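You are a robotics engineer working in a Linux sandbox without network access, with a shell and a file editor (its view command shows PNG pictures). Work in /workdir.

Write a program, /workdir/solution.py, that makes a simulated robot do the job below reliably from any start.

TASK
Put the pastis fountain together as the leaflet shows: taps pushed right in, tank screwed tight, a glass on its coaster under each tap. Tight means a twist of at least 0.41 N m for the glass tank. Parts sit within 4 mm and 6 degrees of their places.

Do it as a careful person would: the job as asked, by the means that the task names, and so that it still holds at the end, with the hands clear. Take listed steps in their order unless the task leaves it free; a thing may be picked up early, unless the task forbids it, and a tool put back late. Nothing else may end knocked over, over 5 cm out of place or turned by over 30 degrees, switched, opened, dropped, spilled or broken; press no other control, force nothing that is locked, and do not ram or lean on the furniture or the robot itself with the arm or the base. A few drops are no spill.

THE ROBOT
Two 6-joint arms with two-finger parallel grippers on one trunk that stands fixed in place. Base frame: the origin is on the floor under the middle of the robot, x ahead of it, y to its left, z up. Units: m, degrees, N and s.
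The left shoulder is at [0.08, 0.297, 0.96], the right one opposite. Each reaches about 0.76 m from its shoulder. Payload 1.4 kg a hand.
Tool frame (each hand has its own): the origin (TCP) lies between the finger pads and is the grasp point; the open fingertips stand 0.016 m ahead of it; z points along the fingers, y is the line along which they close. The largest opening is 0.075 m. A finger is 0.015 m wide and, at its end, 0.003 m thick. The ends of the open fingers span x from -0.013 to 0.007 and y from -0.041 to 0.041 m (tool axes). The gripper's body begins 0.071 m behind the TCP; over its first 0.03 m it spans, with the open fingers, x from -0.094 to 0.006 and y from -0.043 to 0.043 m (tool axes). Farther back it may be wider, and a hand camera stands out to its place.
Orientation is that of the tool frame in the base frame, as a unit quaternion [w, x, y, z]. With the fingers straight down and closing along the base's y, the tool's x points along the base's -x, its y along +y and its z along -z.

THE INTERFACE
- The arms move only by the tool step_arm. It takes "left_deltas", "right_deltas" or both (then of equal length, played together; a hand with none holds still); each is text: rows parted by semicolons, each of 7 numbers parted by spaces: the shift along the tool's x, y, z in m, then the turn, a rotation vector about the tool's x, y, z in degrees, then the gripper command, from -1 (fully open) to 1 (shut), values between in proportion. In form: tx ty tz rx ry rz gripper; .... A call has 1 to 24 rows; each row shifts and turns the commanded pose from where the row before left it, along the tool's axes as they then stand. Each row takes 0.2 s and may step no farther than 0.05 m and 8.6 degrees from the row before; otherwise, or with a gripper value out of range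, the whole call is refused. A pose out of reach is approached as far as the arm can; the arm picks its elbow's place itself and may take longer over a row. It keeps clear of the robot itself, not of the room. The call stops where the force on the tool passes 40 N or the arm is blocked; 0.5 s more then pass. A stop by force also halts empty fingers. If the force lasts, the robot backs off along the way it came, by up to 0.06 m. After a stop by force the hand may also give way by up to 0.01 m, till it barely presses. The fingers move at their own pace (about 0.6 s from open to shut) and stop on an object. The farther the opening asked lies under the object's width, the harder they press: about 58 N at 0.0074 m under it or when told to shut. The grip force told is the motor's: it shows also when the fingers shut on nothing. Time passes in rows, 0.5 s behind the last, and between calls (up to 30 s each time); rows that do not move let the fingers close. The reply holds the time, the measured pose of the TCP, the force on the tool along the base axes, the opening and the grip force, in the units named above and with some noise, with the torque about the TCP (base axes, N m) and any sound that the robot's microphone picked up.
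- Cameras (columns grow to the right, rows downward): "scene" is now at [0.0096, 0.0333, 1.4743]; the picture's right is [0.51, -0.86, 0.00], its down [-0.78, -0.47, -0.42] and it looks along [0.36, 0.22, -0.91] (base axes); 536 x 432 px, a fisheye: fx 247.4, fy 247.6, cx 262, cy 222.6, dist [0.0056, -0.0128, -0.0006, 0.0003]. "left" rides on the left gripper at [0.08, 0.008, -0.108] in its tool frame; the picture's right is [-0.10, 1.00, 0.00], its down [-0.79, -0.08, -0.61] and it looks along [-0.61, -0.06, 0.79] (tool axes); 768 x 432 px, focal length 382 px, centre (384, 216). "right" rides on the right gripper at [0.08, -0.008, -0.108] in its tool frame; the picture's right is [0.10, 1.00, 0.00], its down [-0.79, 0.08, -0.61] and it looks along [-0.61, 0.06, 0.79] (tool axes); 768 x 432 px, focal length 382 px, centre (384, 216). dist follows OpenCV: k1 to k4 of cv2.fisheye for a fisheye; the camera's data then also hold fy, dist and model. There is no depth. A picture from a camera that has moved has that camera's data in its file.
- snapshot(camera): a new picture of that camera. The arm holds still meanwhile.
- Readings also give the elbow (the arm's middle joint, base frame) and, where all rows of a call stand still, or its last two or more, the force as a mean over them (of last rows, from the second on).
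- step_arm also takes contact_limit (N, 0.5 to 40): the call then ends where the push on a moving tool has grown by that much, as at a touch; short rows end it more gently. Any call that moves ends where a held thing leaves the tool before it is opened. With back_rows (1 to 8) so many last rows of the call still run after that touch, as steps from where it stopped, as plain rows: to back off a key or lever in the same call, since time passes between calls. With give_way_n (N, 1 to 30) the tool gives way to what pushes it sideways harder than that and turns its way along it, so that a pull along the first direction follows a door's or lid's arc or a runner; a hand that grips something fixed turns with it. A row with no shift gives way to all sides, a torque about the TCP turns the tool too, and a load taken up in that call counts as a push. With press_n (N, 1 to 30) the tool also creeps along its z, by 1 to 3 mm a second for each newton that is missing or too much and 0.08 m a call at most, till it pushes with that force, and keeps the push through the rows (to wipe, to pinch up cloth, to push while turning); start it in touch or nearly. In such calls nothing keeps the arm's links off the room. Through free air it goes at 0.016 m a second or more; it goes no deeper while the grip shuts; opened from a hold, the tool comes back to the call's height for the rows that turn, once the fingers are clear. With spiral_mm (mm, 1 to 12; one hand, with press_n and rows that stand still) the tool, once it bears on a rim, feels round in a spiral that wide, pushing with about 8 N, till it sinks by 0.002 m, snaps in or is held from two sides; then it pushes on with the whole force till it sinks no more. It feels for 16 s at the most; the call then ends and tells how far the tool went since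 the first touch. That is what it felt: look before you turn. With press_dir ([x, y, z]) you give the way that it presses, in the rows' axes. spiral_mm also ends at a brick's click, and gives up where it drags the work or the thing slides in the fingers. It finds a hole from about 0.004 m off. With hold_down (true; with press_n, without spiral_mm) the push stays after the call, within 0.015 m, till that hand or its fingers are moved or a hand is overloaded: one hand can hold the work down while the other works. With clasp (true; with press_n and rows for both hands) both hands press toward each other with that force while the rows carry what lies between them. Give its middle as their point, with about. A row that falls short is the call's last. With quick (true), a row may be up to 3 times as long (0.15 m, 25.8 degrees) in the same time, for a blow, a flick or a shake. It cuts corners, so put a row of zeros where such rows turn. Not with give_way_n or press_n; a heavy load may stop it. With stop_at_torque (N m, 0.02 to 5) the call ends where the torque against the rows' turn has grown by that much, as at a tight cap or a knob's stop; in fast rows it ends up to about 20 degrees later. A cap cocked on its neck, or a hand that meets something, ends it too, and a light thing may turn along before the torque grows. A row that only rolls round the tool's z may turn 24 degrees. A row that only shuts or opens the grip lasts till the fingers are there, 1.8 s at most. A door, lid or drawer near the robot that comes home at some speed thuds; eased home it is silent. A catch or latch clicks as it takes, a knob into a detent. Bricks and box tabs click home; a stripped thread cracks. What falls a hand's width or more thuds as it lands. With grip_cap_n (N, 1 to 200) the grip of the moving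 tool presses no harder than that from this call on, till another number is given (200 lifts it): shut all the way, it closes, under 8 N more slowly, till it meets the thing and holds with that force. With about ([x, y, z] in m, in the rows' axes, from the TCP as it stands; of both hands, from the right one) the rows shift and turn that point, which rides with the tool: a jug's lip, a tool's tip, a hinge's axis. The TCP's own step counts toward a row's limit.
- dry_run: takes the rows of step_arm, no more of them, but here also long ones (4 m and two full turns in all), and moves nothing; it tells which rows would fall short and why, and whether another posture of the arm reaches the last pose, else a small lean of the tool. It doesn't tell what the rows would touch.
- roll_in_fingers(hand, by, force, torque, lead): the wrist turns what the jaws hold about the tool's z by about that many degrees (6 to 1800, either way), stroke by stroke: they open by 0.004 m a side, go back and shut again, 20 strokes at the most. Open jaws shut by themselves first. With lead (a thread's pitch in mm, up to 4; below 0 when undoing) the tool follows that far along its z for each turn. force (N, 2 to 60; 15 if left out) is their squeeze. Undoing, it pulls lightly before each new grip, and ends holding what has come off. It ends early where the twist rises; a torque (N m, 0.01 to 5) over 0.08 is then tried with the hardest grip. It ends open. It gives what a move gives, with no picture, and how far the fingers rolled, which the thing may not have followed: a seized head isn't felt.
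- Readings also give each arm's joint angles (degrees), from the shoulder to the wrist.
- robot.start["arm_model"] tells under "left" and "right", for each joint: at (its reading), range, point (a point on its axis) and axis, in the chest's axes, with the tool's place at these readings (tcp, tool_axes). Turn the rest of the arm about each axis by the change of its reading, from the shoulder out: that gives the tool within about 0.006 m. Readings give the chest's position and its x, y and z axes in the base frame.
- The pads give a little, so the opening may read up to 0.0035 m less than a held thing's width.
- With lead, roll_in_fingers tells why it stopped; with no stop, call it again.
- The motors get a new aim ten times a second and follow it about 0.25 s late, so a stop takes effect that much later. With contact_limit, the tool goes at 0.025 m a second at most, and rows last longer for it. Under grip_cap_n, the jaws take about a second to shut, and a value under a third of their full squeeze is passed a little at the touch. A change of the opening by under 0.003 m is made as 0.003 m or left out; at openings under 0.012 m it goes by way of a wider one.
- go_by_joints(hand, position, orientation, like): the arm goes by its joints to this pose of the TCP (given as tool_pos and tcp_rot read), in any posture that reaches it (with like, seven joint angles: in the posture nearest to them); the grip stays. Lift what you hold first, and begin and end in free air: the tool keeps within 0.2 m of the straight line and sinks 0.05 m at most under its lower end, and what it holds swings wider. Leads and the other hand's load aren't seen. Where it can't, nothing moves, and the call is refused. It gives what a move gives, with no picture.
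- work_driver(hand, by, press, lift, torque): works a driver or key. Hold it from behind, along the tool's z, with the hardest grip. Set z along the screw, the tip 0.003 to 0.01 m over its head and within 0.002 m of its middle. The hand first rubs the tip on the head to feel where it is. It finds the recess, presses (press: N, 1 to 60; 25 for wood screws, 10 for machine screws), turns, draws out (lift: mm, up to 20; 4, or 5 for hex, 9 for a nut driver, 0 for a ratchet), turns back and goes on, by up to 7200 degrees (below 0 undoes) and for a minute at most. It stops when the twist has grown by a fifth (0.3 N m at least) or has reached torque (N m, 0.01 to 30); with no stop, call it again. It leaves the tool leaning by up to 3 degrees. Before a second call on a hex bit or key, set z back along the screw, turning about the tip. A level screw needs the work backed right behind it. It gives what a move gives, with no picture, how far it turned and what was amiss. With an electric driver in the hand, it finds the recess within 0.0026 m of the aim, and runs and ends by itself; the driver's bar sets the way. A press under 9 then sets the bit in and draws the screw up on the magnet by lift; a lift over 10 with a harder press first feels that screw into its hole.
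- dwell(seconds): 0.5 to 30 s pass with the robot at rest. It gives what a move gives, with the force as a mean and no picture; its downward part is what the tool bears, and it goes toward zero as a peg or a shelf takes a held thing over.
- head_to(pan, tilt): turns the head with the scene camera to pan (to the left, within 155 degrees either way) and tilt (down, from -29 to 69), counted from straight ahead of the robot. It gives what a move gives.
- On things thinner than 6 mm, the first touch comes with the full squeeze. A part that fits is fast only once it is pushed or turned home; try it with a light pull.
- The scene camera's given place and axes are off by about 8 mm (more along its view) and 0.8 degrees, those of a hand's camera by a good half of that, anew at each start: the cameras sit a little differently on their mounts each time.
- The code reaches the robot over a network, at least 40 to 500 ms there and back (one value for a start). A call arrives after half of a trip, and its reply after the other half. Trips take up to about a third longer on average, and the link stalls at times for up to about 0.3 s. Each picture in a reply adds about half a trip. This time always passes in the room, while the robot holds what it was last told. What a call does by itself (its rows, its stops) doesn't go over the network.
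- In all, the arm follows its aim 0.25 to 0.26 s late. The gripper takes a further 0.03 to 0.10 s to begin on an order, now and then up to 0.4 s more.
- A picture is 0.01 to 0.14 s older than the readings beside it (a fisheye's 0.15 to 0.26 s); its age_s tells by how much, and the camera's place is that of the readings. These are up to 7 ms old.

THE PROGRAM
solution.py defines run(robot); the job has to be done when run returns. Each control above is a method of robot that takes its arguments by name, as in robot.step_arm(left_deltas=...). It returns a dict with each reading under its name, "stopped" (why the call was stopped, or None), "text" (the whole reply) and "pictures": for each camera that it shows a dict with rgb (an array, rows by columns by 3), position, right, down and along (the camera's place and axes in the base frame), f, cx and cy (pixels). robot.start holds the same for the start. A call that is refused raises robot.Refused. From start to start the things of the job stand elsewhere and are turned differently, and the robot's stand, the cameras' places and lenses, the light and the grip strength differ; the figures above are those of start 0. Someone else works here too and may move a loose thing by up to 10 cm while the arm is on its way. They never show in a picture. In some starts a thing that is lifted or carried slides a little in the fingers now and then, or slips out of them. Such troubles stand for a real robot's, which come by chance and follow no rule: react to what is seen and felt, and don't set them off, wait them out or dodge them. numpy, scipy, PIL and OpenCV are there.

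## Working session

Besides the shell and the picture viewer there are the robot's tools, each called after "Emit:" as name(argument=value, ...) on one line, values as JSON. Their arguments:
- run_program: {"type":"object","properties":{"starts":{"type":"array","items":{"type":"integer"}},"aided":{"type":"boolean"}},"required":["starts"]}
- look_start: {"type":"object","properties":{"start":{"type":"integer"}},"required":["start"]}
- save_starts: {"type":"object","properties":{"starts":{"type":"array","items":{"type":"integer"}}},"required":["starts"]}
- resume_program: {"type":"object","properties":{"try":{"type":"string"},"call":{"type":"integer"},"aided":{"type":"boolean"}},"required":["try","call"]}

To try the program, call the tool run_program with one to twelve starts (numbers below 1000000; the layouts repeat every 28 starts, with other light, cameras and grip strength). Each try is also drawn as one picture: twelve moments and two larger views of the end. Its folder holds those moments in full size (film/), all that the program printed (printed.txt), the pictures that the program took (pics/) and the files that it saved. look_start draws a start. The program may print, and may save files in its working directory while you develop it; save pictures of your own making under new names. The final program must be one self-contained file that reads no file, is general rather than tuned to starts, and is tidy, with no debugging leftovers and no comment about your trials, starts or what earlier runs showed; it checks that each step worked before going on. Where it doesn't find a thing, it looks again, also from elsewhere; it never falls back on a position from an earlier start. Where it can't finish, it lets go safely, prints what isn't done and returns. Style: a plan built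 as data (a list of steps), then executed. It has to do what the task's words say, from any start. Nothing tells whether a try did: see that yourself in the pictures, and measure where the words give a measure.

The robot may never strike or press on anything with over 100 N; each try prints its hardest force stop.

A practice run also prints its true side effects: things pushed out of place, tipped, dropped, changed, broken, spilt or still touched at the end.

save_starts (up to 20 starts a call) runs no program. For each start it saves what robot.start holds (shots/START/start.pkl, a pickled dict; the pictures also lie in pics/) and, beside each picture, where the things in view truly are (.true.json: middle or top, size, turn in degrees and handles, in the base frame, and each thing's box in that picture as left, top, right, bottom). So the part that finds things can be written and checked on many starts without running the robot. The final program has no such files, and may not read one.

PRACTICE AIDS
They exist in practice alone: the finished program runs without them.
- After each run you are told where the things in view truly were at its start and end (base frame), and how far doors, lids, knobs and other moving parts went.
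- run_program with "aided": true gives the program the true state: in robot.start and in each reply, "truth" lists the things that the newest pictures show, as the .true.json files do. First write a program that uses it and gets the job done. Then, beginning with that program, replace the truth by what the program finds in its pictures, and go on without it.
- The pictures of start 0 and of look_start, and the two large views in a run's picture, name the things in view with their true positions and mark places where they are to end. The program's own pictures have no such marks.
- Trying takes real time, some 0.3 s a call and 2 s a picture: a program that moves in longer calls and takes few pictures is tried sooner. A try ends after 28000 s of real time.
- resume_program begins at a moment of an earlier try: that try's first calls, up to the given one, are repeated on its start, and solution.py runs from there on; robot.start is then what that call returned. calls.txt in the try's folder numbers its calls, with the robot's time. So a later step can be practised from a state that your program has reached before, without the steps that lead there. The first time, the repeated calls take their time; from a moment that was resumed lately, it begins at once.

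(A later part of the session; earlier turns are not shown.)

```bash
cd /workdir && cat src/p7_room.py src/p8_holds.py
```

```text
# ---------------------------------------------------------------- what stands where, and ways between it

def arm_balls(arm, postures, width, load=None):
    """Centres (by posture) and radii of balls that fill the hand, the forearm and a load (kind, hold)."""
    points, _, tools = arm.chain.links(postures)
    balls = hand_balls(round(width, 3))
    if load:
        balls = np.vstack([balls, np.insert(carry(load[1], load[0].points), 3, 0, axis=1)])
    centres = balls[:, :3] @ tools[:, :3, :3].transpose(0, 2, 1) + tools[:, None, :3, 3]
    shares = np.linspace(0, 1, 7)[:, None]
    forearm = points[:, None, 2] * (1 - shares) + points[:, None, 3] * shares
    return np.concatenate([centres, forearm, points[:, 4:5]], 1), np.r_[balls[:, 3], np.full(8, 0.045)]


class Room:
    """The things on the table, for planning the arms' ways."""

    def __init__(self, arms):
        self.arms, self.things, self.board = arms, [], None

    def copy(self):
        """A room of its own, to try things out in."""
        room = copy.copy(self)
        room.things = [copy.copy(thing) for thing in self.things]
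        return room

    def all_of(self, kind):
        return [thing for thing in self.things if thing.kind is kind]

    def clearance(self, arm, postures, width, load=None, skip=None, beside=None):
        """The least gap (up to 3 cm) between an arm and its surroundings, by posture; the tips' gap counts threefold.

        skip is a thing to leave out; beside lists the postures of the other arm, if not the one that it stands in.
        """
        postures = np.atleast_2d(postures)
        result = np.full(len(postures), -1.0)
        usable = leeway(postures) > -3
        if not usable.any():
            return result
        centres, radii = arm_balls(arm, postures[usable], width, load)
        local = carry(inverse(self.board), centres)
        gaps = np.minimum(BOARD.gap(local), local[..., 2] + 0.012)
        gaps = np.minimum(gaps, np.maximum(0.21 - local[..., 0] + 0.25 * local[..., 2], local[..., 2] - 0.27))
        gaps[:, :-8] = np.minimum(gaps[:, :-8], centres[:, :-8, 0] - 0.17)
        gaps = np.minimum(gaps - radii, 0.03)
        radii = np.broadcast_to(radii, gaps.shape)
        for thing in self.things:
            if thing.hold is None and thing is not skip:
                reach = np.linalg.norm(centres - carry(thing.place, thing.kind.middle), axis=2) - radii
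                near = reach < thing.kind.radius + 0.03
                if near.any():
                    gaps[near] = np.minimum(gaps[near], gap(thing.solids, centres[near]) - radii[near])
        other = self.arms[OTHER[arm.hand]]
        for posture in [other.joints] if beside is None else beside:
            places, sizes = arm_balls(other, posture[None], other.width)
            near = np.linalg.norm(centres - places[0, :-8].mean(0), axis=2) < 0.35
            apart = np.linalg.norm(centres[near][:, None] - places[0], axis=2) - sizes
            gaps[near] = np.minimum(gaps[near], apart.min(1) - radii[near])
        tips = np.flatnonzero(hand_balls(round(width, 3))[:, 2] > -0.01)
        gaps[:, tips] *= 3
        result[usable] = gaps.min(1)
        return result

    def way(self, arm, ends, width, load=None):
        """Postures from one of two end postures to the other, clear of everything."""
        room = np.minimum(self.clearance(arm, ends, width, load) - 0.002, 0.012)
        random, tools = np.random.default_rng(0), arm.chain.tool(ends)
        routes = [ends]
        for index in range(400):
            height = random.uniform(0.01, min(0.04 + index / 500, 0.3))
            aside = random.normal(size=2) * min(index / 2000, 0.08)
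            turn = nudge(np.r_[0, 0, 0, random.normal(size=3) * min(index / 10, 15)])
            shares = [(0.5,), (0.1, 0.9), (0, 0.7), (0.3, 1)][index % 4]
            vias = [shift(*aside, max(height + tools[:, 2, 3].min() - own[2, 3], 0)) @ own @ turn
                    for own in (blend(*tools, share) for share in shares)]
            bent = ends[0] + np.outer(shares, ends[1] - ends[0]) + random.normal(size=(len(shares), 6)) * (5 + index / 30)
            routes += [np.vstack([ends[:1], own, ends[1:]]) for own in (arm.chain.solve(np.array(vias)), bent)]
        routes = [route for route in routes if leeway(route[1:-1]).min(initial=9) > 2]
        for route in sorted(routes, key=lambda own: strides(arm, own).sum() + (swing_of(arm, own, load[1]) if load else 0)):
            postures = spread_over(arm, route, np.linspace(0, 1, int(strides(arm, route).sum() * 4) + 3))
            travelled = np.linspace(0, strides(arm, route).sum(), len(postures)) * 0.003
            needed = np.minimum(np.minimum(room[0] + travelled, room[1] + travelled[::-1]), 0.012)
            if all((self.clearance(arm, postures[part], width, load) >= needed[part]).all()
                   for part in (slice(3, None, 6), slice(None))):
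                return spread_over(arm, route, eased(int(strides(arm, route).sum() + 2.5)))
        raise Trouble(f"there is no clear way for the {arm.hand} arm")


def strides(arm, route):
    """The length of each leg of a route, in rows of a brisk move."""
    shifts = np.linalg.norm(np.diff(arm.chain.tool(route)[:, :3, 3], axis=0), axis=1)
    return np.maximum(shifts / 0.028, np.linalg.norm(np.diff(route, axis=0), axis=1) / 7.5) + 1e-6


def swing_of(arm, route, hold):
    """A cost for how far a route lifts a load over the lower of its ends, and how far it tips it."""
    places = arm.chain.tool(route) @ hold
    return 60 * (places[:, 2, 3].max() - places[[0, -1], 2, 3].min()) + np.degrees(np.arccos(places[:, 2, 2].min().clip(-1, 1))) / 8


def spread_over(arm, route, shares):
    marks = np.r_[0, np.cumsum(strides(arm, route))]
    return np.array([np.interp(shares * marks[-1], marks, column) for column in route.T]).T


# ---------------------------------------------------------------- choosing holds, and a place for the foot

STAND_OFF = 0.04  # how far back along the fingers a hand stops before it takes a thing
LIFT = 0.03
FOOT_ROOM = 0.01  # the least gap around the foot where it is stood
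MOVE_COST, OVERHANG_COST = 2.5, 300  # in units of strain: of moving a thing, and of each metre over the board's edge


class Step:
    """A step of the leaflet: a part goes on a seat, which is given in the frame of an earlier step's part.

    The part enters against the direction out, over a depth, and is pressed home with a force in N. It has to end
    within slack of the seat's middle. A close fit is felt for from a little short of its hole. Where the part hides
    its base, a landmark step's part shows the way. A screwed part ends lower by the length of its thread, and its
    hand has to be free to sweep some degrees.
    """

    def __init__(self, name, action, kind, base=None, seat=np.eye(4), depth=0.0, force=2.0, out=UP, slack=0.0035,
                 feel=0.0, landmark=None, thread=0.0, sweep=0):
        self.name, self.action, self.kind, self.base, self.seat = name, action, kind, base, seat
        self.depth, self.force, self.out, self.slack, self.feel = depth, force, np.array(out, float), slack, feel
        self.marks, self.thread, self.sweep = [landmark, base] if landmark else [base], thread, sweep
        self.hover = depth + thread + 0.02
        self.on_foot = base.on_foot @ seat if base else seat


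ON_BOARD = Step("anything on the board", None, None)


def strain(arm, tools, way_out, room=None, opening=FULL_OPENING, skip=None, beside=()):
    """How awkward it is to stand at tool poses, to back off along the fingers and to leave by a way out.

    Given a room, nearness to the things in it counts as well.
    """
    postures = arm.chain.solve(np.array([tools, tools @ shift(z=-STAND_OFF), displaced(tools, way_out)]))
    free = leeway(postures).min(0)
    costs = 8 / np.maximum(free, 1) + ((postures[0, ..., 4] - 90) / 50) ** 2 + (postures[0, ..., 5] / 110) ** 2
    costs += (np.maximum(60 - postures[0, ..., 2], 0) / 20) ** 2
    costs[free < 3] = np.inf
    usable = np.isfinite(costs)
    if room and usable.any():
        gaps = room.clearance(arm, postures[:, usable].reshape(-1, 6), opening, None, skip, beside).reshape(3, -1).min(0)
        costs[usable] += np.where(gaps > 0.002, 0.008 / np.maximum(gaps, 0.002), np.inf)
    return costs


def over_sweep(costs, sweep, axis):
    """For each turn of a round part, the worst of its cost and the costs of a clockwise sweep from there."""
    return np.max([np.roll(costs, count, axis) for count in range(sweep // TURN_STEP + 1)], 0)


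class Hold:
    """A way for an arm to take a thing; tool is given in the thing's frame."""

    def __init__(self, arm, thing, grip, tool):
        self.arm, self.thing, self.grip, self.tool = arm, thing, grip, tool


def hold_table(room, thing, step, seats, wary, cap=np.inf):
    """Holds on a thing, with the cost of each for taking it to each of the seats; if wary, with the room around them.

    Picking the thing up counts with a cap at the most.
    """
    holds, table = [], []
    ways_out = (seats[:, :3, :3] @ step.out * step.hover)[:, None, None]
    for arm, grip in itertools.product(room.arms.values(), GRIPS[thing.kind]):
        tools = thing.kind.turns[:, None] @ grip.tools
        taking = np.minimum(strain(arm, thing.place @ tools, LIFT * UP, room, grip.opening), cap)
        usable = np.isfinite(taking.min(0))
        if usable.any():
            putting = strain(arm, seats[:, None, None] @ tools[:, usable], ways_out, wary and room, grip.opening, thing)
            own = (taking.min(0) + grip.penalty + ((grip.leans - 25) / 25) ** 2)[usable]
            table.append(own + over_sweep(putting, step.sweep, 1).min(1))
            holds += [Hold(arm, thing, grip, tools[np.argmin(taking[:, lean]), lean]) for lean in np.flatnonzero(usable)]
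    return holds, np.hstack(table) if table else np.zeros((len(seats), 0))


def hold_costs(*arguments):
    return hold_table(*arguments)[1].min(1, initial=np.inf)


def best_hold(room, thing, step, seat):
    """The easiest hold for taking a thing to a seat."""
    holds, table = hold_table(room, thing, step, seat[None], True)
    if not np.isfinite(table).any():
        raise Trouble(f"no hand can bring the {thing.kind.name} to its place")
    return holds[np.argmin(table[0])]


def hold_in_place(room, thing, step):
    """The easiest hold on a part that only has to be driven home where it sits."""
    choices = []
    for arm, grip in itertools.product(room.arms.values(), GRIPS[thing.kind]):
        tools = thing.kind.turns[:, None] @ grip.tools
        costs = over_sweep(strain(arm, thing.place @ tools, 0, room, grip.opening), step.sweep, 0) + grip.penalty
        choices.append((costs.min(), Hold(arm, thing, grip, tools.reshape(-1, 4, 4)[costs.argmin()])))
    cost, hold = min(choices, key=lambda own: own[0])
    if not np.isfinite(cost):
        raise Trouble(f"no hand can get at the {thing.kind.name}")
    return hold


def best_turn(room, arm, load, opening, step, seat):
    """The turn on its seat in which a load (kind, hold) is easiest to put there."""
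    kind, hold = load
    costs = strain(arm, seat @ kind.turns @ inverse(hold), seat[:3, :3] @ step.out * step.hover, room, opening)
    costs = over_sweep(costs, step.sweep, 0)
    if not np.isfinite(costs.min()):
        raise Trouble(f"the {kind.name} cannot be put in its place as it is held")
    return kind.turns[np.argmin(costs)]


def sharing_costs(room, things, steps, seats):
    """For each way to share things out among steps, and each of the steps' seats: the cost of all these steps."""
    costs = {(thing, step): hold_costs(room, thing, step, seats[step], False, np.inf if thing.kind is TAP else 2 * MOVE_COST)
             for thing in things for step in steps}
    orders = list(itertools.permutations(things))
    return orders, np.array([sum(costs[pair] for pair in zip(order, steps)) for order in orders])


def best_part(room, things, steps, foot):
    """Of like things, the one for the first of their steps that leaves the least trouble in all."""
    if len(things) == 1:
        return things[0]
    orders, costs = sharing_costs(room, things, steps, {step: (foot @ step.on_foot)[None] for step in steps})
    return orders[np.argmin(costs)][0]


def gaps_between(kind, places, other):
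    """The gap, seen from above, between another thing and a kind at each of many places on the board."""
    radii = np.hypot(*kind.points[:, :2].T)
    points = kind.points[radii > 0.5 * radii.max()][::2, :2] @ places[:, :2, :2].transpose(0, 2, 1) + places[:, None, :2, 3]
    walls = ConvexHull(carry(other.place, other.kind.points)[:, :2]).equations
    inside = np.einsum("nji,nj->ni", places[:, :3, :3], (other.middle - places[:, :3, 3]) * [1, 1, 0]) + 0.008 * UP
    return np.minimum((points @ walls[:, :2].T + walls[:, 2]).max(2).min(1), gap(kind.solids, inside))


def spare_places(room, thing, reserved=()):
    """Places on the board where a thing would stand free, and how crowded and far away each of them is."""
    height = -thing.kind.points[:, 2].min()
    spots = grid((-0.13, 0.11), (-0.39, 0.4), 0.02)
    places = room.board @ np.array([shift(*spot, height) @ turn_z(yaw_of(thing.place)) for spot in spots])
    gaps = np.min([gaps_between(thing.kind, places, other) for other in [*room.things, *reserved] if other is not thing], 0)
    free = (gaps > 0.012) & (overhang(room, thing.kind, places) == 0)
    if not free.any():
        raise Trouble(f"there is no free spot for the {thing.kind.name}")
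    return places[free], 0.08 / gaps[free] + 5 * np.linalg.norm(places[free, :3, 3] - thing.middle, axis=1)


def spare_place(room, thing, reserved=(), onward=()):
    """The cost of moving a thing to a free place on the board, and that place.

    onward lists the thing as it is to be later; the cost of bringing it there is included.
    """
    places, costs = spare_places(room, thing, reserved)
    for wary in (False, True):
        total = costs / 2 + hold_costs(room, thing, ON_BOARD, places, wary) / 2
        total += sum(hold_costs(room, later, ON_BOARD, places, wary) for later in onward)
        best = np.argsort(total)[:16]
        places, costs = places[best], costs[best]
    return MOVE_COST + total.min(), places[0]


def stopover(room, thing, step, seat):
    """The cost of bringing a thing to a seat, and a place where to change hands on the way if that helps, else None."""
    choices = [(hold_costs(room, thing, step, seat[None], True)[0], None)]
    if choices[0][0] > 2 * MOVE_COST + 1 and thing.kind is not TAP:
        choices.append(spare_place(room, thing, onward=[Thing(thing.kind, seat @ shift(*step.out * (step.hover - LIFT)))]))
    return min(choices, key=lambda own: own[0])


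def foot_costs(room, places, steps):
    """How awkward the work of some steps is, for each of many places of the foot."""
    costs = np.zeros(len(places))
    for kind in sorted(dict.fromkeys(step.kind for step in steps), key=lambda own: own is not TAP):
        own, usable = [step for step in steps if step.kind is kind], np.isfinite(costs)
        if usable.any():
            seats = {step: places[usable] @ step.on_foot for step in own}
            costs[usable] += sharing_costs(room, room.all_of(kind), own, seats)[1].min(0)
    return costs


def overhang(room, kind, places):
    """How far a kind would stand out over the board's edge at each of many places."""
    points = (inverse(room.board) @ places)[:, :2] @ np.insert(kind.points, 3, 1, axis=1).T
    return np.maximum(abs(points).max(2) - BOARD_HALF, 0).max(1)


def rehearse_moves(room, place):
    """Moves the parts that are in its way, then the foot, to a place; returns the cost and the moves (thing, place)."""
    foot, cost, moves = room.all_of(FOOT)[0], 0.0, []
    for thing in room.things:
        if thing is not foot and gaps_between(FOOT, place[None], thing)[0] < FOOT_ROOM:
            own, thing.place = spare_place(room, thing, [Thing(FOOT, place)])
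            cost += own
            moves.append((thing, thing.place))
    cost += MOVE_COST + hold_costs(room, foot, ON_BOARD, place[None], True)[0] / 2
    hold = best_hold(room, foot, ON_BOARD, place)
    load, foot.hold = (FOOT, inverse(hold.tool)), inverse(hold.tool)
    turn = best_turn(room, hold.arm, load, hold.grip.opening, ON_BOARD, place)
    ends = hold.arm.chain.solve(shift(z=LIFT) @ np.array([foot.place, place @ turn]) @ hold.tool)
    cost += swing_of(hold.arm, room.way(hold.arm, ends, hold.grip.width, load), foot.hold)
    foot.place, foot.hold = place, None
    return cost, moves + [(foot, place)]


def rehearse(room, steps, place=None):
    """The cost of all steps, each part in the way of the next, and the moves that first bring the foot to a place."""
    trial, fitted = room.copy(), []
    foot = trial.all_of(FOOT)[0]
    try:
        cost, moves = (0.0, []) if place is None else rehearse_moves(trial, place)
        for index, step in enumerate(steps):
            things = [thing for thing in trial.all_of(step.kind) if thing not in fitted]
            thing = best_part(trial, things, [own for own in steps[index:] if own.kind is step.kind], foot.place)
            cost += stopover(trial, thing, step, foot.place @ step.on_foot)[0]
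            if not np.isfinite(cost):
                break
            thing.place, thing.on_stand = foot.place @ step.on_foot, False
            fitted.append(thing)
    except Trouble:
        return np.inf, []
    cost += OVERHANG_COST * overhang(room, FOOT, foot.place[None])[0]
    return cost, [(room.things[trial.things.index(thing)], spot) for thing, spot in moves]


def arrangement(room, steps):
    """The moves (thing, place), if any, after which the foot stands where the hands can do the steps best."""
    foot = room.all_of(FOOT)[0]
    spots = grid((-0.1, 0.06), (-0.18, 0.19), 0.015)
    places = room.board @ np.array([shift(*spot) @ turn_z(yaw) for spot in spots for yaw in range(-90, 90, 10)])
    costs = OVERHANG_COST * overhang(room, FOOT, places)
    for thing in room.things:
        if thing is not foot:
            gaps = gaps_between(FOOT, places, thing)
            price = MOVE_COST + 2 if thing.kind.mass and not thing.on_stand else np.inf
            costs += np.where(gaps < FOOT_ROOM, price, 0.01 / np.maximum(gaps, FOOT_ROOM))
    places, costs = places[costs < 3.5 * MOVE_COST], costs[costs < 3.5 * MOVE_COST]
    costs += foot_costs(room, places, steps)
    places, costs = places[np.isfinite(costs)], costs[np.isfinite(costs)]
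    costs += MOVE_COST + hold_costs(room, foot, ON_BOARD, places, False) / 2
    trials = [rehearse(room, steps)]
    while len(trials) < 40 and costs.min(initial=np.inf) < min(cost for cost, _ in trials) - 0.4 * len(trials):
        place = places[np.argmin(costs)]
        trials.append(rehearse(room, steps, place))
        costs[np.linalg.norm((places - place)[:, :2] @ [0.1, 0, 0, 1], axis=1) < 0.025] = np.inf
    cost, moves = min(trials, key=lambda own: own[0])
    if not np.isfinite(cost):
        raise Trouble("there is no place for the foot where the hands can do every step")
    return moves
```

```bash
cd /workdir && cat src/p6_calib.py src/p6a_search.py; cat dev/live.py dev/lg.py dev/fits.py
```

```text
# ---------------------------------------------------------------- calibration of joints and cameras from pictures

def fit_mount(views):
    """The error of a camera's given mount, from the open fingers' outline, with its information matrix."""
    view = copy.copy(views[0])
    view.rgb, view.camera = np.mean([own.rgb for own in views], 0), view.arm.given_mount
    fingers, spread = finger_solids(view.width), [0.004, 0.004, 0.007, 0.45, 0.45, 0.45]
    fit = max((refine(fingers, view.camera @ shift(z=depth) @ inverse(view.camera), [view], spread, 24, view.camera, bare=True)
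               for depth in (-0.008, 0, 0.008)), key=lambda own: own.support)
    error = inverse(view.camera) @ inverse(fit.place) @ view.camera
    covariance = 4 * fit.covariance + np.diag([0.0003, 0.0003, 0.0004, 0.05, 0.05, 0.05]) ** 2
    if fit.support < 0.25:
        return np.zeros(6), np.diag(np.power(spread, -2.0))
    return np.r_[error[:3, 3], spin_of(error)], np.linalg.inv(covariance)


def match_features(views):
    """Tracks of SIFT features, as arrays: view, track and picture point (in focal lengths) of each sighting."""
    sift = cv2.SIFT_create(1500, contrastThreshold=0.015, enable_precise_upscale=True)
    spots, looks = [], []
    for view in views:
        free = cv2.erode(view.open_pixels(), np.ones((15, 15)))
        keys, descriptors = sift.detectAndCompute(cv2.cvtColor(view.rgb, cv2.COLOR_RGB2GRAY), free)
        spots.append((np.array([key.pt for key in keys]).reshape(-1, 2) - view.centre) / view.focal)
        looks.append(np.sqrt(descriptors / descriptors.sum(1, keepdims=True)) if keys else np.zeros((0, 128)))
    first = np.cumsum([0] + [len(own) for own in spots])
    pairs = []
    for a, b in itertools.combinations(range(len(views)), 2):
        if views[a].camera[:3, 2] @ views[b].camera[:3, 2] < 0.5 or min(len(spots[a]), len(spots[b])) < 15:
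            continue
        gaps = np.sqrt(np.maximum(2 - 2 * looks[a] @ looks[b].T, 0))
        best, (nearest, second) = gaps.argmin(1), np.partition(gaps, 1, axis=1)[:, :2].T
        kept = np.flatnonzero((nearest < 0.75 * second) & (gaps.argmin(0)[best] == np.arange(len(best))))
        rays = [unit(np.insert(spots[k][own], 2, 1, axis=1) @ views[k].camera[:3, :3].T)
                for k, own in ((a, kept), (b, best[kept]))]
        plane = unit(np.cross(views[a].camera[:3, 3] - views[b].camera[:3, 3], rays[0]))
        kept = kept[abs((plane * rays[1]).sum(1)) < 0.25]
        if len(kept) >= 15:
            agree = cv2.findEssentialMat(spots[a][kept], spots[b][best[kept]], np.eye(3), cv2.RANSAC, 0.999, 0.003)[1]
            if agree is not None and agree.sum() >= 12:
                kept = kept[agree.ravel() > 0]
                pairs.append(np.array([first[a] + kept, first[b] + best[kept]]))
    if len(pairs) < len(views):
        raise Trouble("the pictures have too little in common to calibrate the arms")
    pairs = np.hstack(pairs)
    links = sparse.coo_matrix((np.ones(pairs.shape[1]), pairs), shape=(first[-1],) * 2)
    track = sparse.csgraph.connected_components(links, directed=False)[1]
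    seen_in = np.repeat(np.arange(len(views)), np.diff(first))
    sightings = np.bincount(track)
    different = np.bincount(np.unique(track * len(views) + seen_in) // len(views))
    kept = ((sightings >= 3) & (sightings == different))[track]
    return seen_in[kept], np.unique(track[kept], return_inverse=True)[1], np.vstack(spots)[kept]


def place_features(cameras, track, spots):
    """A first place for each tracked feature: the depth at which its rays agree best."""
    rays = unit(np.einsum("nij,nj->ni", cameras[:, :3, :3], np.insert(spots, 2, 1, axis=1)))
    gather = sparse.csr_matrix((1 / np.bincount(track)[track], (track, np.arange(len(track)))))
    places = np.array([gather @ (cameras[:, :3, 3] + depth * rays) for depth in np.geomspace(0.2, 5, 14)])
    agreement = [gather @ (unit(own[track] - cameras[:, :3, 3]) * rays).sum(1) for own in places]
    return places[np.argmax(agreement, 0), np.arange(places.shape[1])]


def calibrate(views, mounts):
    """Finds each arm's joint offsets, shift and camera mount by bundle adjustment; returns the features' places.

    mounts gives, by hand, the mount's error as the fingers' outline tells it, with its information matrix.
    Unknowns: six offsets, six mount errors and three shifts for each arm, then six joint plays for each view.
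    """
    seen_in, track, spots = match_features(views)
    count, rows = len(views), np.repeat(np.arange(2 * len(track)), 9)
    expected = np.zeros(30 + 6 * count)
    prior = np.diag(np.r_[np.tile([2.0, 1.5, 1.5, 3, 3, 4] + [1] * 9, 2), np.full(6 * count, 0.14)] ** -2)
    for first, hand in zip((0, 15), HANDS):
        mount = slice(first + 6, first + 12)
        expected[mount], prior[mount, mount] = mounts[hand]
        slope = np.mean([view.arm.told.jacobian(view.joints)[:3] for view in views if view.arm.hand == hand], 0)
        tool_error = np.c_[slope * np.radians(1), np.zeros((3, 6)), np.eye(3)] / 0.003
        prior[first:first + 15, first:first + 15] += tool_error.T @ tool_error
    values = expected.copy()

    def cameras_and_slopes():
        cameras, slopes = [], np.zeros((6 * count, len(values)))
        for index, view in enumerate(views):
            arm, first = view.arm, 15 * HANDS.index(view.arm.hand)
            play = slice(30 + 6 * index, 36 + 6 * index)
            arm.chain.offsets = values[first:first + 6].copy()
            arm.chain.base = arm.told.base + values[first + 12:first + 15]
            arm.mount = arm.given_mount @ nudge(values[first + 6:first + 12])
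            joints = view.joints + values[play]
            camera = arm.chain.tool(joints) @ arm.mount
            own = slopes[6 * index:6 * index + 6]
            own[:, first:first + 6] = own[:, play] = arm.chain.jacobian(joints, camera[:3, 3]) * np.radians(1)
            own[:, first + 6:first + 12] = np.kron(np.diag([1, np.radians(1)]), camera[:3, :3])
            own[:3, first + 12:first + 15] = np.eye(3)
            cameras.append(camera)
        return np.array(cameras), slopes

    places = place_features(cameras_and_slopes()[0][seen_in], track, spots)
    columns = np.c_[6 * seen_in[:, None] + np.arange(6), 6 * count + 3 * track[:, None] + np.arange(3)]
    for reach in np.r_[np.geomspace(30, 0.8, 24), [0.8] * 6]:
        cameras, slopes = cameras_and_slopes()
        rotations, levers = cameras[seen_in, :3, :3], places[track] - cameras[seen_in, :3, 3]
        local = np.einsum("nji,nj->ni", rotations, levers)
        depth = np.maximum(local[:, 2:], 0.03)
        misses = (local[:, :2] / depth - spots) * views[0].focal
        weights = 1 / np.sqrt(1 + (misses ** 2).sum(1) / reach ** 2) / max(0.5, reach / 3)
        by_place = np.concatenate([np.broadcast_to(np.eye(2), (len(track), 2, 2)), -(local[:, :2] / depth)[..., None]], 2)
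        by_place = by_place @ rotations.transpose(0, 2, 1) * (views[0].focal * weights / depth[:, 0])[:, None, None]
        blocks = np.concatenate([-by_place, np.cross(by_place, levers[:, None]), by_place], 2)
        jacobian = sparse.csr_matrix((blocks.ravel(), (rows, np.repeat(columns, 2, 0).ravel())))
        jacobian.resize(2 * len(track), 6 * count + places.size)
        by_view, by_point = jacobian[:, :6 * count], jacobian[:, 6 * count:]
        pull = (misses * weights[:, None]).ravel()
        own = (by_point.T @ by_point + 20 * sparse.eye(places.size)).tobsr((3, 3))
        own = sparse.bsr_matrix((np.linalg.inv(own.data), own.indices, own.indptr))
        mixed = by_view.T @ by_point
        normal = slopes.T @ (by_view.T @ by_view - mixed @ own @ mixed.T).toarray() @ slopes + prior
        gradient = slopes.T @ (by_view.T @ pull - mixed @ (own @ (by_point.T @ pull))) + prior @ (values - expected)
        step = -np.linalg.solve(normal, gradient)
        values += step
        places -= (own @ (by_point.T @ pull + mixed.T @ (slopes @ step))).reshape(-1, 3)
    for view, camera in zip(views, cameras_and_slopes()[0]):
        view.camera = camera
    if (np.linalg.norm(misses, axis=1) < 1.5).sum() < 15 * count:
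        raise Trouble("the calibration does not fit the pictures")
    return places[np.bincount(track, np.linalg.norm(misses, axis=1)) < np.bincount(track)]


# x, y, z, heading and lean of the left tool for the first look over the table; the right tool mirrors them
SURVEY = [(0.27, 0.42, 0.95, 5, -5), (0.34, 0.48, 0.95, 15, 0), (0.42, 0.45, 0.94, 80, 5), (0.45, 0.50, 0.94, 0, 10),
          (0.50, 0.40, 0.98, -45, 28), (0.36, 0.36, 1.0, -15, 45), (0.28, 0.33, 0.95, -15, 0), (0.44, 0.26, 0.95, 55, 8),
          (0.45, 0.20, 0.95, -80, 5), (0.58, 0.20, 0.96, -10, 40), (0.44, 0.10, 0.98, 20, 32), (0.46, 0.05, 0.95, -45, 18),
          (0.34, 0.05, 0.95, -10, 0), (0.32, 0.16, 1.02, -5, 28), (0.33, 0.24, 0.94, 0, -8)]
PARKED = (0.24, 0.50, 0.97, 45, 5)


def mirrored(hand, x, y, z, heading, lean):
    return shift(x, y * SIDE[hand], z) @ pointing(heading * SIDE[hand], lean)


# ---------------------------------------------------------------- searching pictures for the parts

BOARD_HEIGHT = 0.742  # roughly; the pictures tell it better
BOARD_HALF, BOARD_THICKNESS = np.array([0.165, 0.44]), 0.012


@functools.lru_cache(4000)
def template(kind, on_stand, direction, count):
    """Some points, with their directions, of a kind's outline as it is seen from a direction."""
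    points, directions = outline(kind.solids + kind.stand * on_stand, kind.middle + 0.3 * unit(np.array(direction) + 0.01))
    some = np.linspace(0, len(points) - 1, count).astype(int)
    return np.insert(points[some], 3, 1, axis=1).T.astype(np.float32), directions[some].T.astype(np.float32)


def likeness(kind, on_stand, places, views, count):
    """A quick score, for each of many places, of how well a kind's outline falls on edges in the views."""
    total, weight = np.zeros(len(places)), np.zeros(len(places))
    middles = places[:, :3, :3] @ kind.middle + places[:, :3, 3]
    for view in views:
        near = np.linalg.norm(middles - view.eye, axis=1) < 0.47 + kind.radius
        inside = view.frames(view.project(middles), -kind.radius * 1000)
        own = np.flatnonzero(near & inside & ((middles - view.eye) @ view.camera[:3, 2] > 0.05))
        bearings = np.round(4.5 * unit(np.einsum("nji,nj->ni", places[own, :3, :3], view.eye - middles[own])))
        groups = bearings @ [1, 16, 256]
        lens = np.c_[np.eye(3, 2) * view.focal / 2, np.r_[view.centre / 2 + 0.5, 1]] @ inverse(view.camera)[:3]
        for first in np.unique(groups, return_index=True)[1]:
            group = own[groups == groups[first]]
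            points, directions = template(kind, on_stand, tuple(bearings[first]), count)
            matrices = (lens @ places[group]).astype(np.float32).transpose(1, 0, 2)
            (x, y, depth), (dx, dy, dz) = matrices @ points, matrices[..., :3] @ directions
            x, y = x / np.maximum(depth, 0.01), y / np.maximum(depth, 0.01)
            way = (np.arctan2(dy - y * dz, dx - x * dz) * np.float32(8 / np.pi) + 8.5).astype(int) & 7
            rows, columns = view.edge_map.shape[:2]
            values = view.edge_map[y.clip(0, rows - 1).astype(int), x.clip(0, columns - 1).astype(int), way].astype(np.float32)
            total[group] += np.nansum(values, 1) / values.shape[1]
            weight[group] += np.isfinite(values).mean(1)
    return total / (weight + 0.5)


def grid(xs, ys, step):
    return np.stack(np.meshgrid(np.arange(*xs, step), np.arange(*ys, step)), -1).reshape(-1, 2)


def resting_places(kind, board, spots, stances):
    """Places with a kind's middle over spots of the board's plane: flat on board or table, or aslant on the edge."""
    beyond = np.sign(spots) * np.maximum(abs(spots) - BOARD_HALF + 0.025, 0)
    slants = [(np.eye(3), np.ones(len(spots), bool))]
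    for heading, tilt in itertools.product(np.radians(range(0, 360, 45)), (15, 22, 29) if kind.radius < 0.08 else ()):
        outward = np.array([np.cos(heading), np.sin(heading), 0])
        slants.append((spin(tilt * np.cross(UP, outward)), (unit(beyond) @ outward[:2] > 0.9) & (abs(beyond).max(1) < 0.05)))
    found = []
    for stance, (slant, own) in itertools.product(stances, slants):
        rotation = slant @ stance[:3, :3]
        points = (kind.points - kind.middle) @ rotation.T
        points = points[points[:, 2] < points[:, 2].min() + BOARD_THICKNESS + 0.002]
        over = (abs(spots[own, None] + points[:, :2]) < BOARD_HALF).all(2)
        on_board = np.where(over, -points[:, 2], -1).max(1)
        on_table = -points[:, 2].min() - BOARD_THICKNESS
        if slant[2, 2] == 1:
            stable = (abs(spots[own]) < BOARD_HALF + 0.003).all(1) | (on_board < on_table)
        else:
            stable = abs(on_board - on_table) < 0.003
        places = np.tile(pose(rotation=rotation), (stable.sum(), 1, 1))
        places[:, :3, 3] = np.c_[spots[own], np.maximum(on_board, on_table)][stable] - rotation @ kind.middle
        found.append(places)
    return board @ np.vstack(found)


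def nearest_views(views, point, count=6):
    seeing = [view for view in views if view.frames(view.project(point), -10)]
    return sorted(seeing, key=lambda view: np.linalg.norm(view.eye - point) + 0.15 * ~view.sees(point[None])[0])[:count]


def best_fits(kind, on_stand, places, views, count):
    """Exact fits at the most promising of many places."""
    places = places[np.argsort(-likeness(kind, on_stand, places, views, 20))[:3000]]
    scores = likeness(kind, on_stand, places, views, 40 + int(600 * kind.radius))
    middles = places[:, :3, :3] @ kind.middle + places[:, :3, 3]
    fits = []
    while len(fits) < count and scores.max(initial=0) > 0.08:
        best = np.argmax(scores)
        slant = 5 if 8 < tilt_of(places[best]) < 172 else 1.2
        fits.append(refine(kind.solids + kind.stand * on_stand, places[best], nearest_views(views, middles[best]),
                           [0.004, 0.004, 0.003, slant, slant, 8], 10, pose(middles[best]), wobble=0.6))
        scores[np.linalg.norm(middles - middles[best], axis=1) < 0.012] = 0
    return fits


class Thing:
    """A part and what is known of its place. While it is held, hold is its pose in the tool's frame, in a grip."""

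    def __init__(self, kind, place, on_stand=False):
        self.kind, self.place, self.on_stand = kind, place, on_stand
        self.hold, self.grip, self.clarity = None, None, kind.clarity

    @property
    def shape(self):
        return self.kind.solids + self.kind.stand * self.on_stand

    @property
    def solids(self):
        return moved(self.shape, self.place)

    @property
    def middle(self):
        return carry(self.place, self.kind.middle)

    def overlaps(self, other):
        return any(gap(moved(first.kind.solids, first.place), np.vstack([carry(second.place, second.kind.points), second.middle])).min() < -0.002
                   for first, second in ((self, other), (other, self)))


def pick_out(wanted, fits, known=()):
    """Things for a list of kinds, from the clearest of the fits (kind, on_stand, fit) that do not overlap."""
    found = []
    for kind, on_stand, fit in sorted(fits, key=lambda own: -own[2].support / own[0].clarity):
        thing = Thing(kind, fit.place, on_stand)
        missing = wanted.count(kind) > sum(other.kind is kind for other in found)
        if missing and fit.support > 0.62 * kind.clarity and not any(map(thing.overlaps, found + list(known))):
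            found.append(thing)
    return found


def loose_fits(kind, board, spots, views, stances=None):
    """Fits of a kind that lies loose with its middle over one of the spots of the board's plane."""
    stances = stances or [turn_z(yaw) for yaw in range(0, kind.period or 1, 5 if kind is FOOT else 15)]
    return [(kind, False, fit) for fit in best_fits(kind, False, resting_places(kind, board, spots, stances), views, 5)]


def board_under(things):
    """The board's pose, from the parts on its holders and those that stand flat on it."""
    held = sorted((thing for thing in things if thing.on_stand), key=lambda thing: (thing.kind is TAP, thing.place[0, 3]))
    seen, own = np.array([thing.place[:3, 3] for thing in held]), np.array([place[:3, 3] for _, place in STANDS])
    rough = shift(*(seen - own).mean(0))
    flat = [thing.place[:3, 3] for thing in things if not thing.on_stand and tilt_of(thing.place) < 4
            and abs(thing.place[2, 3] - rough[2, 3]) < 0.006]

    def misses(values):
        board = rough @ nudge(values)
        return np.r_[(carry(board, own) - seen).ravel(), carry(inverse(board), np.reshape(flat, (-1, 3)))[:, 2], 0.001 * values[3:5]]

    result = optimize.least_squares(misses, np.zeros(6), x_scale=[0.001] * 3 + [0.2] * 3, gtol=1e-12)
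    if abs(result.fun).max() > 0.008:
        raise Trouble("the board's holders do not show")
    return rough @ nudge(result.x)


def find_parts(wanted, views):
    """The board's pose and the things for a list of kinds."""
    fits = []
    for kind, stand in dict(STANDS).items():
        places = np.array([shift(x, y, BOARD_HEIGHT) @ stand for x, y in grid((0.3, 0.7), (-0.2, 0.4), 0.005)])
        fits += [(kind, True, fit) for fit in best_fits(kind, True, places, views, 4)]
    things = pick_out(wanted, fits)
    if len(things) == len(STANDS):
        board = board_under(things)
        for kind in dict.fromkeys(kind for kind in wanted if not kind.stand):
            spots = grid((-0.13, 0.13), (-0.2, 0.2), 0.006) if kind is FOOT else grid((-0.23, 0.19), (-0.51, 0.51), 0.005)
            fits += loose_fits(kind, board, spots, views)
        things = pick_out(wanted, fits)
    missing = [kind.name for kind in set(wanted) if wanted.count(kind) > sum(thing.kind is kind for thing in things)]
    if missing:
        raise Trouble("not found: " + ", ".join(missing))
    return board_under(things), things
"""Runs src on the robot with logging, overlays and checkpoints."""
from x1 import *
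import cv2,contextlib
_src=open('/workdir/dev/env.py').read();exec(_src[_src.index('def truth'):])
S=types.SimpleNamespace(r=None,log=None,job=None,t0=time.time(),true={},busy=False)
def log(*a): print(S.r.n if S.r else '',*a,file=S.log,flush=True)
def fmt(x,n=1): return '['+' '.join('%.*f'%(n,v) for v in x)+']'
def wrapm(cls,name):
    def deco(f):
        old=getattr(cls,name);setattr(cls,name,lambda s,*a,**k:f(old,s,*a,**k))
    return deco
_refine=sol.refine
def refine_(solids,guess,views,spread,reach=8,pivot=None,screens=(),*a,**k):
    f=_refine(solids,guess,views,spread,reach,pivot,screens,*a,**k);S.fit=f
    if S.busy and not(S.busy.startswith('held') and reach>20 and f.support<=S.last+.04):
        S.last=f.support
        p=(guess if pivot is None else pivot)[:3,3];D=f.place@inverse(guess)
        log('  ',S.busy,'%.2f n%d'%(f.support,f.points),fmt((carry(D,p)-p)*1000),fmt(spin_of(D)),'sd',fmt(np.sqrt(np.diag(f.covariance))*[1e3,1e3,1e3,1,1,1]))
        try: os.makedirs('fit',exist_ok=True);cv2.imwrite('fit/%03d_%s.jpg'%(S.r.n,S.busy.replace(' ','_')),draw(views[-1],solids,f.place,size=330,screens=screens))
        except Exception as e: log('draw',e)
    return f
sol.refine=refine_
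@wrapm(Job,'refit')
def _(old,s,t,*a,**k):
    S.busy='refit '+t[-1].kind.name
    try: return old(s,t,*a,**k)
    finally: S.busy=False
@wrapm(Job,'refit_load')
def _(old,s,arm,*a,**k):
    S.busy='held '+arm.load.kind.name
    try: return old(s,arm,*a,**k)
    finally: S.busy=False
@wrapm(Job,'offset')
def _(old,s,step):
    o=old(s,step)
    if o[1]<.03: log('   offset out %.1f aside %.1f turn %.1f'%(o[0]*1000,o[1]*1000,o[2]),true_offset(s,step))
    return o
def true_of(t):
    T=[x for x in S.r.truth or [] if NAMES.get(x['name']) is t.kind]
    if T:
        x=min(T,key=lambda x:np.linalg.norm(x['centre']-t.middle))
        if np.linalg.norm(x['centre']-t.middle)<.03: return x
def true_offset(s,step):
    a,b=true_of(s.parts[step]),true_of(s.parts[step.base])
    if not(a and b): return ''
    P=s.parts[step.base].place;P=turn_z(b['yaw']+180*round((yaw_of(P)-b['yaw'])/180))
    want=carry(P@step.seat,step.kind.middle)-carry(P,step.base.kind.middle)
    return 'true '+fmt((np.array(a['centre'])-b['centre']-want)*1000)+' tilt %s/%s'%(a['tilt'],b['tilt'])
@wrapm(Rig,'call')
def _(old,s,name,**k):
    r=old(s,name,**k)
    if r.get('stopped') or r.get('sound'): log('  !!',r.get('stopped'),r.get('sound'))
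    if name=='snapshot':
        for x in r.get('truth') or []:
            if x['name'] in NAMES:
                L=S.true.setdefault(x['name'],[]);c=np.array(x['centre'])
                if not any(np.linalg.norm(c-o)<.008 for o in L):
                    L.append(c)
                    if S.job.room.board is not None and not any(t.kind is NAMES[x['name']] and np.linalg.norm(t.middle-c)<.012 for t in S.job.room.things) and x['name']!='yellow parts board': log('  ?? truth',x['name'],x['centre'],x['yaw'],x['tilt'])
    return r
@wrapm(Rig,'fingers')
def _(old,s,arm,opening,*a):
    old(s,arm,opening,*a)
    if opening==0 and not getattr(S,'quiet',0): log('   shut w %.1f %.0fN'%(arm.width*1000,s.reply[arm.hand+'_finger_force']))
@wrapm(Rig,'settle')
def _(old,s,arm,goal,free,point=(0,0,0),**k):
    n=S.r.n;old(s,arm,goal,free,point,**k);log('   settle %d'%(S.r.n-n),fmt((carry(arm.tool,point)-carry(goal,point))*1000),fmt(spin_of(arm.tool@inverse(goal))))
@wrapm(Arm,'twist')
def _(old,s,*a):
    t=old(s,*a);S.tw.append(-t);return t
@wrapm(Job,'tighten')
def _(old,s,*a):
    S.tw=[];S.quiet=1
    try: return old(s,*a)
    finally: S.quiet=0;log('   twist',len(S.tw),' '.join('%.0f'%(100*t) for t in S.tw))
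@wrapm(Job,'take')
def _(old,s,h,w):
    log('  take',h.thing.kind.name,h.arm.hand,'grip',GRIPS[h.thing.kind].index(h.grip),'lean %.0f'%(180-tilt_of(h.tool)),fmt(h.thing.middle,3),'tilt %.0f'%tilt_of(h.thing.place));return old(s,h,w)
@wrapm(Job,'survey')
def _(old,s,*a):
    if S.resumed: S.resumed=False;return
    old(s,*a);log('surveyed',' | '.join('%s %s'%(t.kind.name,'%.0f'%(1000*min(np.linalg.norm(c-t.middle) for n,L in S.true.items() if NAMES[n] is t.kind for c in L)) if S.true else fmt(t.middle,3)) for t in s.room.things if t.kind.mass));ck(s,'survey')
_cal=sol.calibrate
def calibrate_(views,*a):
    try: return _cal(views,*a)
    finally:
        if os.environ.get('KEEP',S.keep): dump((views,S.true,None),'survey.pkl')
sol.calibrate=calibrate_;S.keep=False
def ck(s,name):
    with contextlib.redirect_stdout(S.log): checkpoint(S.r,(s.rig,s.room,{k.name:v for k,v in s.parts.items()},[k.name for k in s.done],S.true),name)
@wrapm(Job,'perform')
def _(old,s,step):
    log('STEP',step.name,'clock %.0f real %.0f'%(S.r.last.get('clock',0),time.time()-S.t0))
    try: old(s,step)
    except Trouble as e: log('TROUBLE',repr(e),[f.name for f in traceback.extract_tb(e.__traceback__) if f.name!='_' and f.name!='<lambda>']);S.troubles.append('%s: %s'%(step.name,e));raise
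    if step.kind is FOOT: p=s.parts[step].place;log('  foot at',fmt(p[:2,3],3),'%.0f'%yaw_of(p))
    ck(s,step.name)
    if step.name==S.until: raise SystemExit
@wrapm(Job,'find')
def _(old,s,t):
    log('  find',t.kind.name,fmt(t.middle,3));S.busy='find '+t.kind.name
    try: old(s,t)
    except Trouble as e: log('TROUBLE in find',repr(e));raise
    finally: S.busy=False
    log('  found',fmt(t.middle,3),'tilt %.0f'%tilt_of(t.place),true_of(t))
def go(robot,until=None,keep=False,hook=None):
    S.r=r=Logged(robot);S.log=open('log.txt','w');S.troubles=[];S.until=until;S.keep=keep
    st=restore(r)
    if st: r.start=pickle.load(open('/workdir/shots/0/start.pkl','rb'))
    S.job=job=Job(r,leaflet())
    S.resumed=bool(st)
    if st:
        job.rig,job.room,parts,done,S.true=st;job.parts={k:parts[k.name] for k in job.plan if k.name in parts};job.done=[k for k in job.plan if k.name in done]
    try:
        if hook: hook(job)
        else: job.run()
    except SystemExit: pass
    except Exception: traceback.print_exc(file=S.log);print(traceback.format_exc()[-300:])
    finally: print('done:',[k.name for k in job.done][-1:],S.troubles,'calls',r.n,'real %.0f cpu %.0f mem %.0f'%(time.time()-S.t0,time.process_time(),__import__('resource').getrusage(0).ru_maxrss/1e3));r.save();S.log.flush()
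"""Compact log: lg.py RUN [from to]"""
import sys,re
L=open(f'/workdir/runs/{sys.argv[1]}/log.txt').read().split('\n');a,b=(int(sys.argv[2]),int(sys.argv[3])) if len(sys.argv)>3 else (None,None)
n=0;out=[]
for l in L:
    m=re.match(r'(\d+) +(.*)',l)
    if not m:
        if l and not l.startswith('CHECK'): out.append('\n'+l)
        continue
    k,t=int(m[1]),m[2]
    if a is None:
        if re.match('STEP',t): out.append('\n%d %s:'%(k,t[5:t.index(' clock')]))
        elif t.startswith('take'): w=t.split();out.append(' %s %s g%s l%s'%(w[1],w[2][0].upper(),w[4],w[6])+(' tilt'+w[-1] if int(w[-1])>4 else ''))
        elif t.startswith('twist'): out.append(' twist %s ..%s'%(t.split()[1],' '.join(t.split()[-9:])))
        elif re.match(r'TROUBLE|!!|\?\?|find \w+ \[|found|surveyed|foot at|NOTE',t): out.append('\n   %d %s'%(k,t[:150]))
        elif t.startswith('offset'):
            w=t.split()
            if float(w[4])<30 and k!=n: out.append(' %.0f/%.0f'%(float(w[2]),float(w[4])))
            n=k
    elif a<=k<=b:
        t=re.sub(r' sd \[.*','',t).replace('-0.0','0').replace('0.0','0').replace('refit ','').replace('offset ','')
        out.append(('\n%d '%k if k!=n else ' | ')+t);n=k
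print(''.join(out))
import sys,glob,cv2,numpy as np
run=sys.argv[1];I=[]
for n in sys.argv[2:]:
    for f in sorted(glob.glob(f'/workdir/runs/{run}/fit/{int(n):03d}_*.jpg')):
        im=cv2.imread(f);im=cv2.copyMakeBorder(im,14,0,0,4,0);cv2.putText(im,f.split('/')[-1][:-4],(2,11),0,.42,(0,255,255));I.append(im)
rows=[[]]
for i in I:
    if rows[-1] and sum(j.shape[1] for j in rows[-1])+i.shape[1]>1360: rows.append([])
    rows[-1].append(i)
O=[np.hstack([cv2.copyMakeBorder(i,0,max(j.shape[0] for j in r)-i.shape[0],0,0,0) for i in r]) for r in rows];W=max(o.shape[1] for o in O)
cv2.imwrite('/workdir/dev/a.png',np.vstack([cv2.copyMakeBorder(o,0,0,0,W-o.shape[1],0) for o in O]))
```

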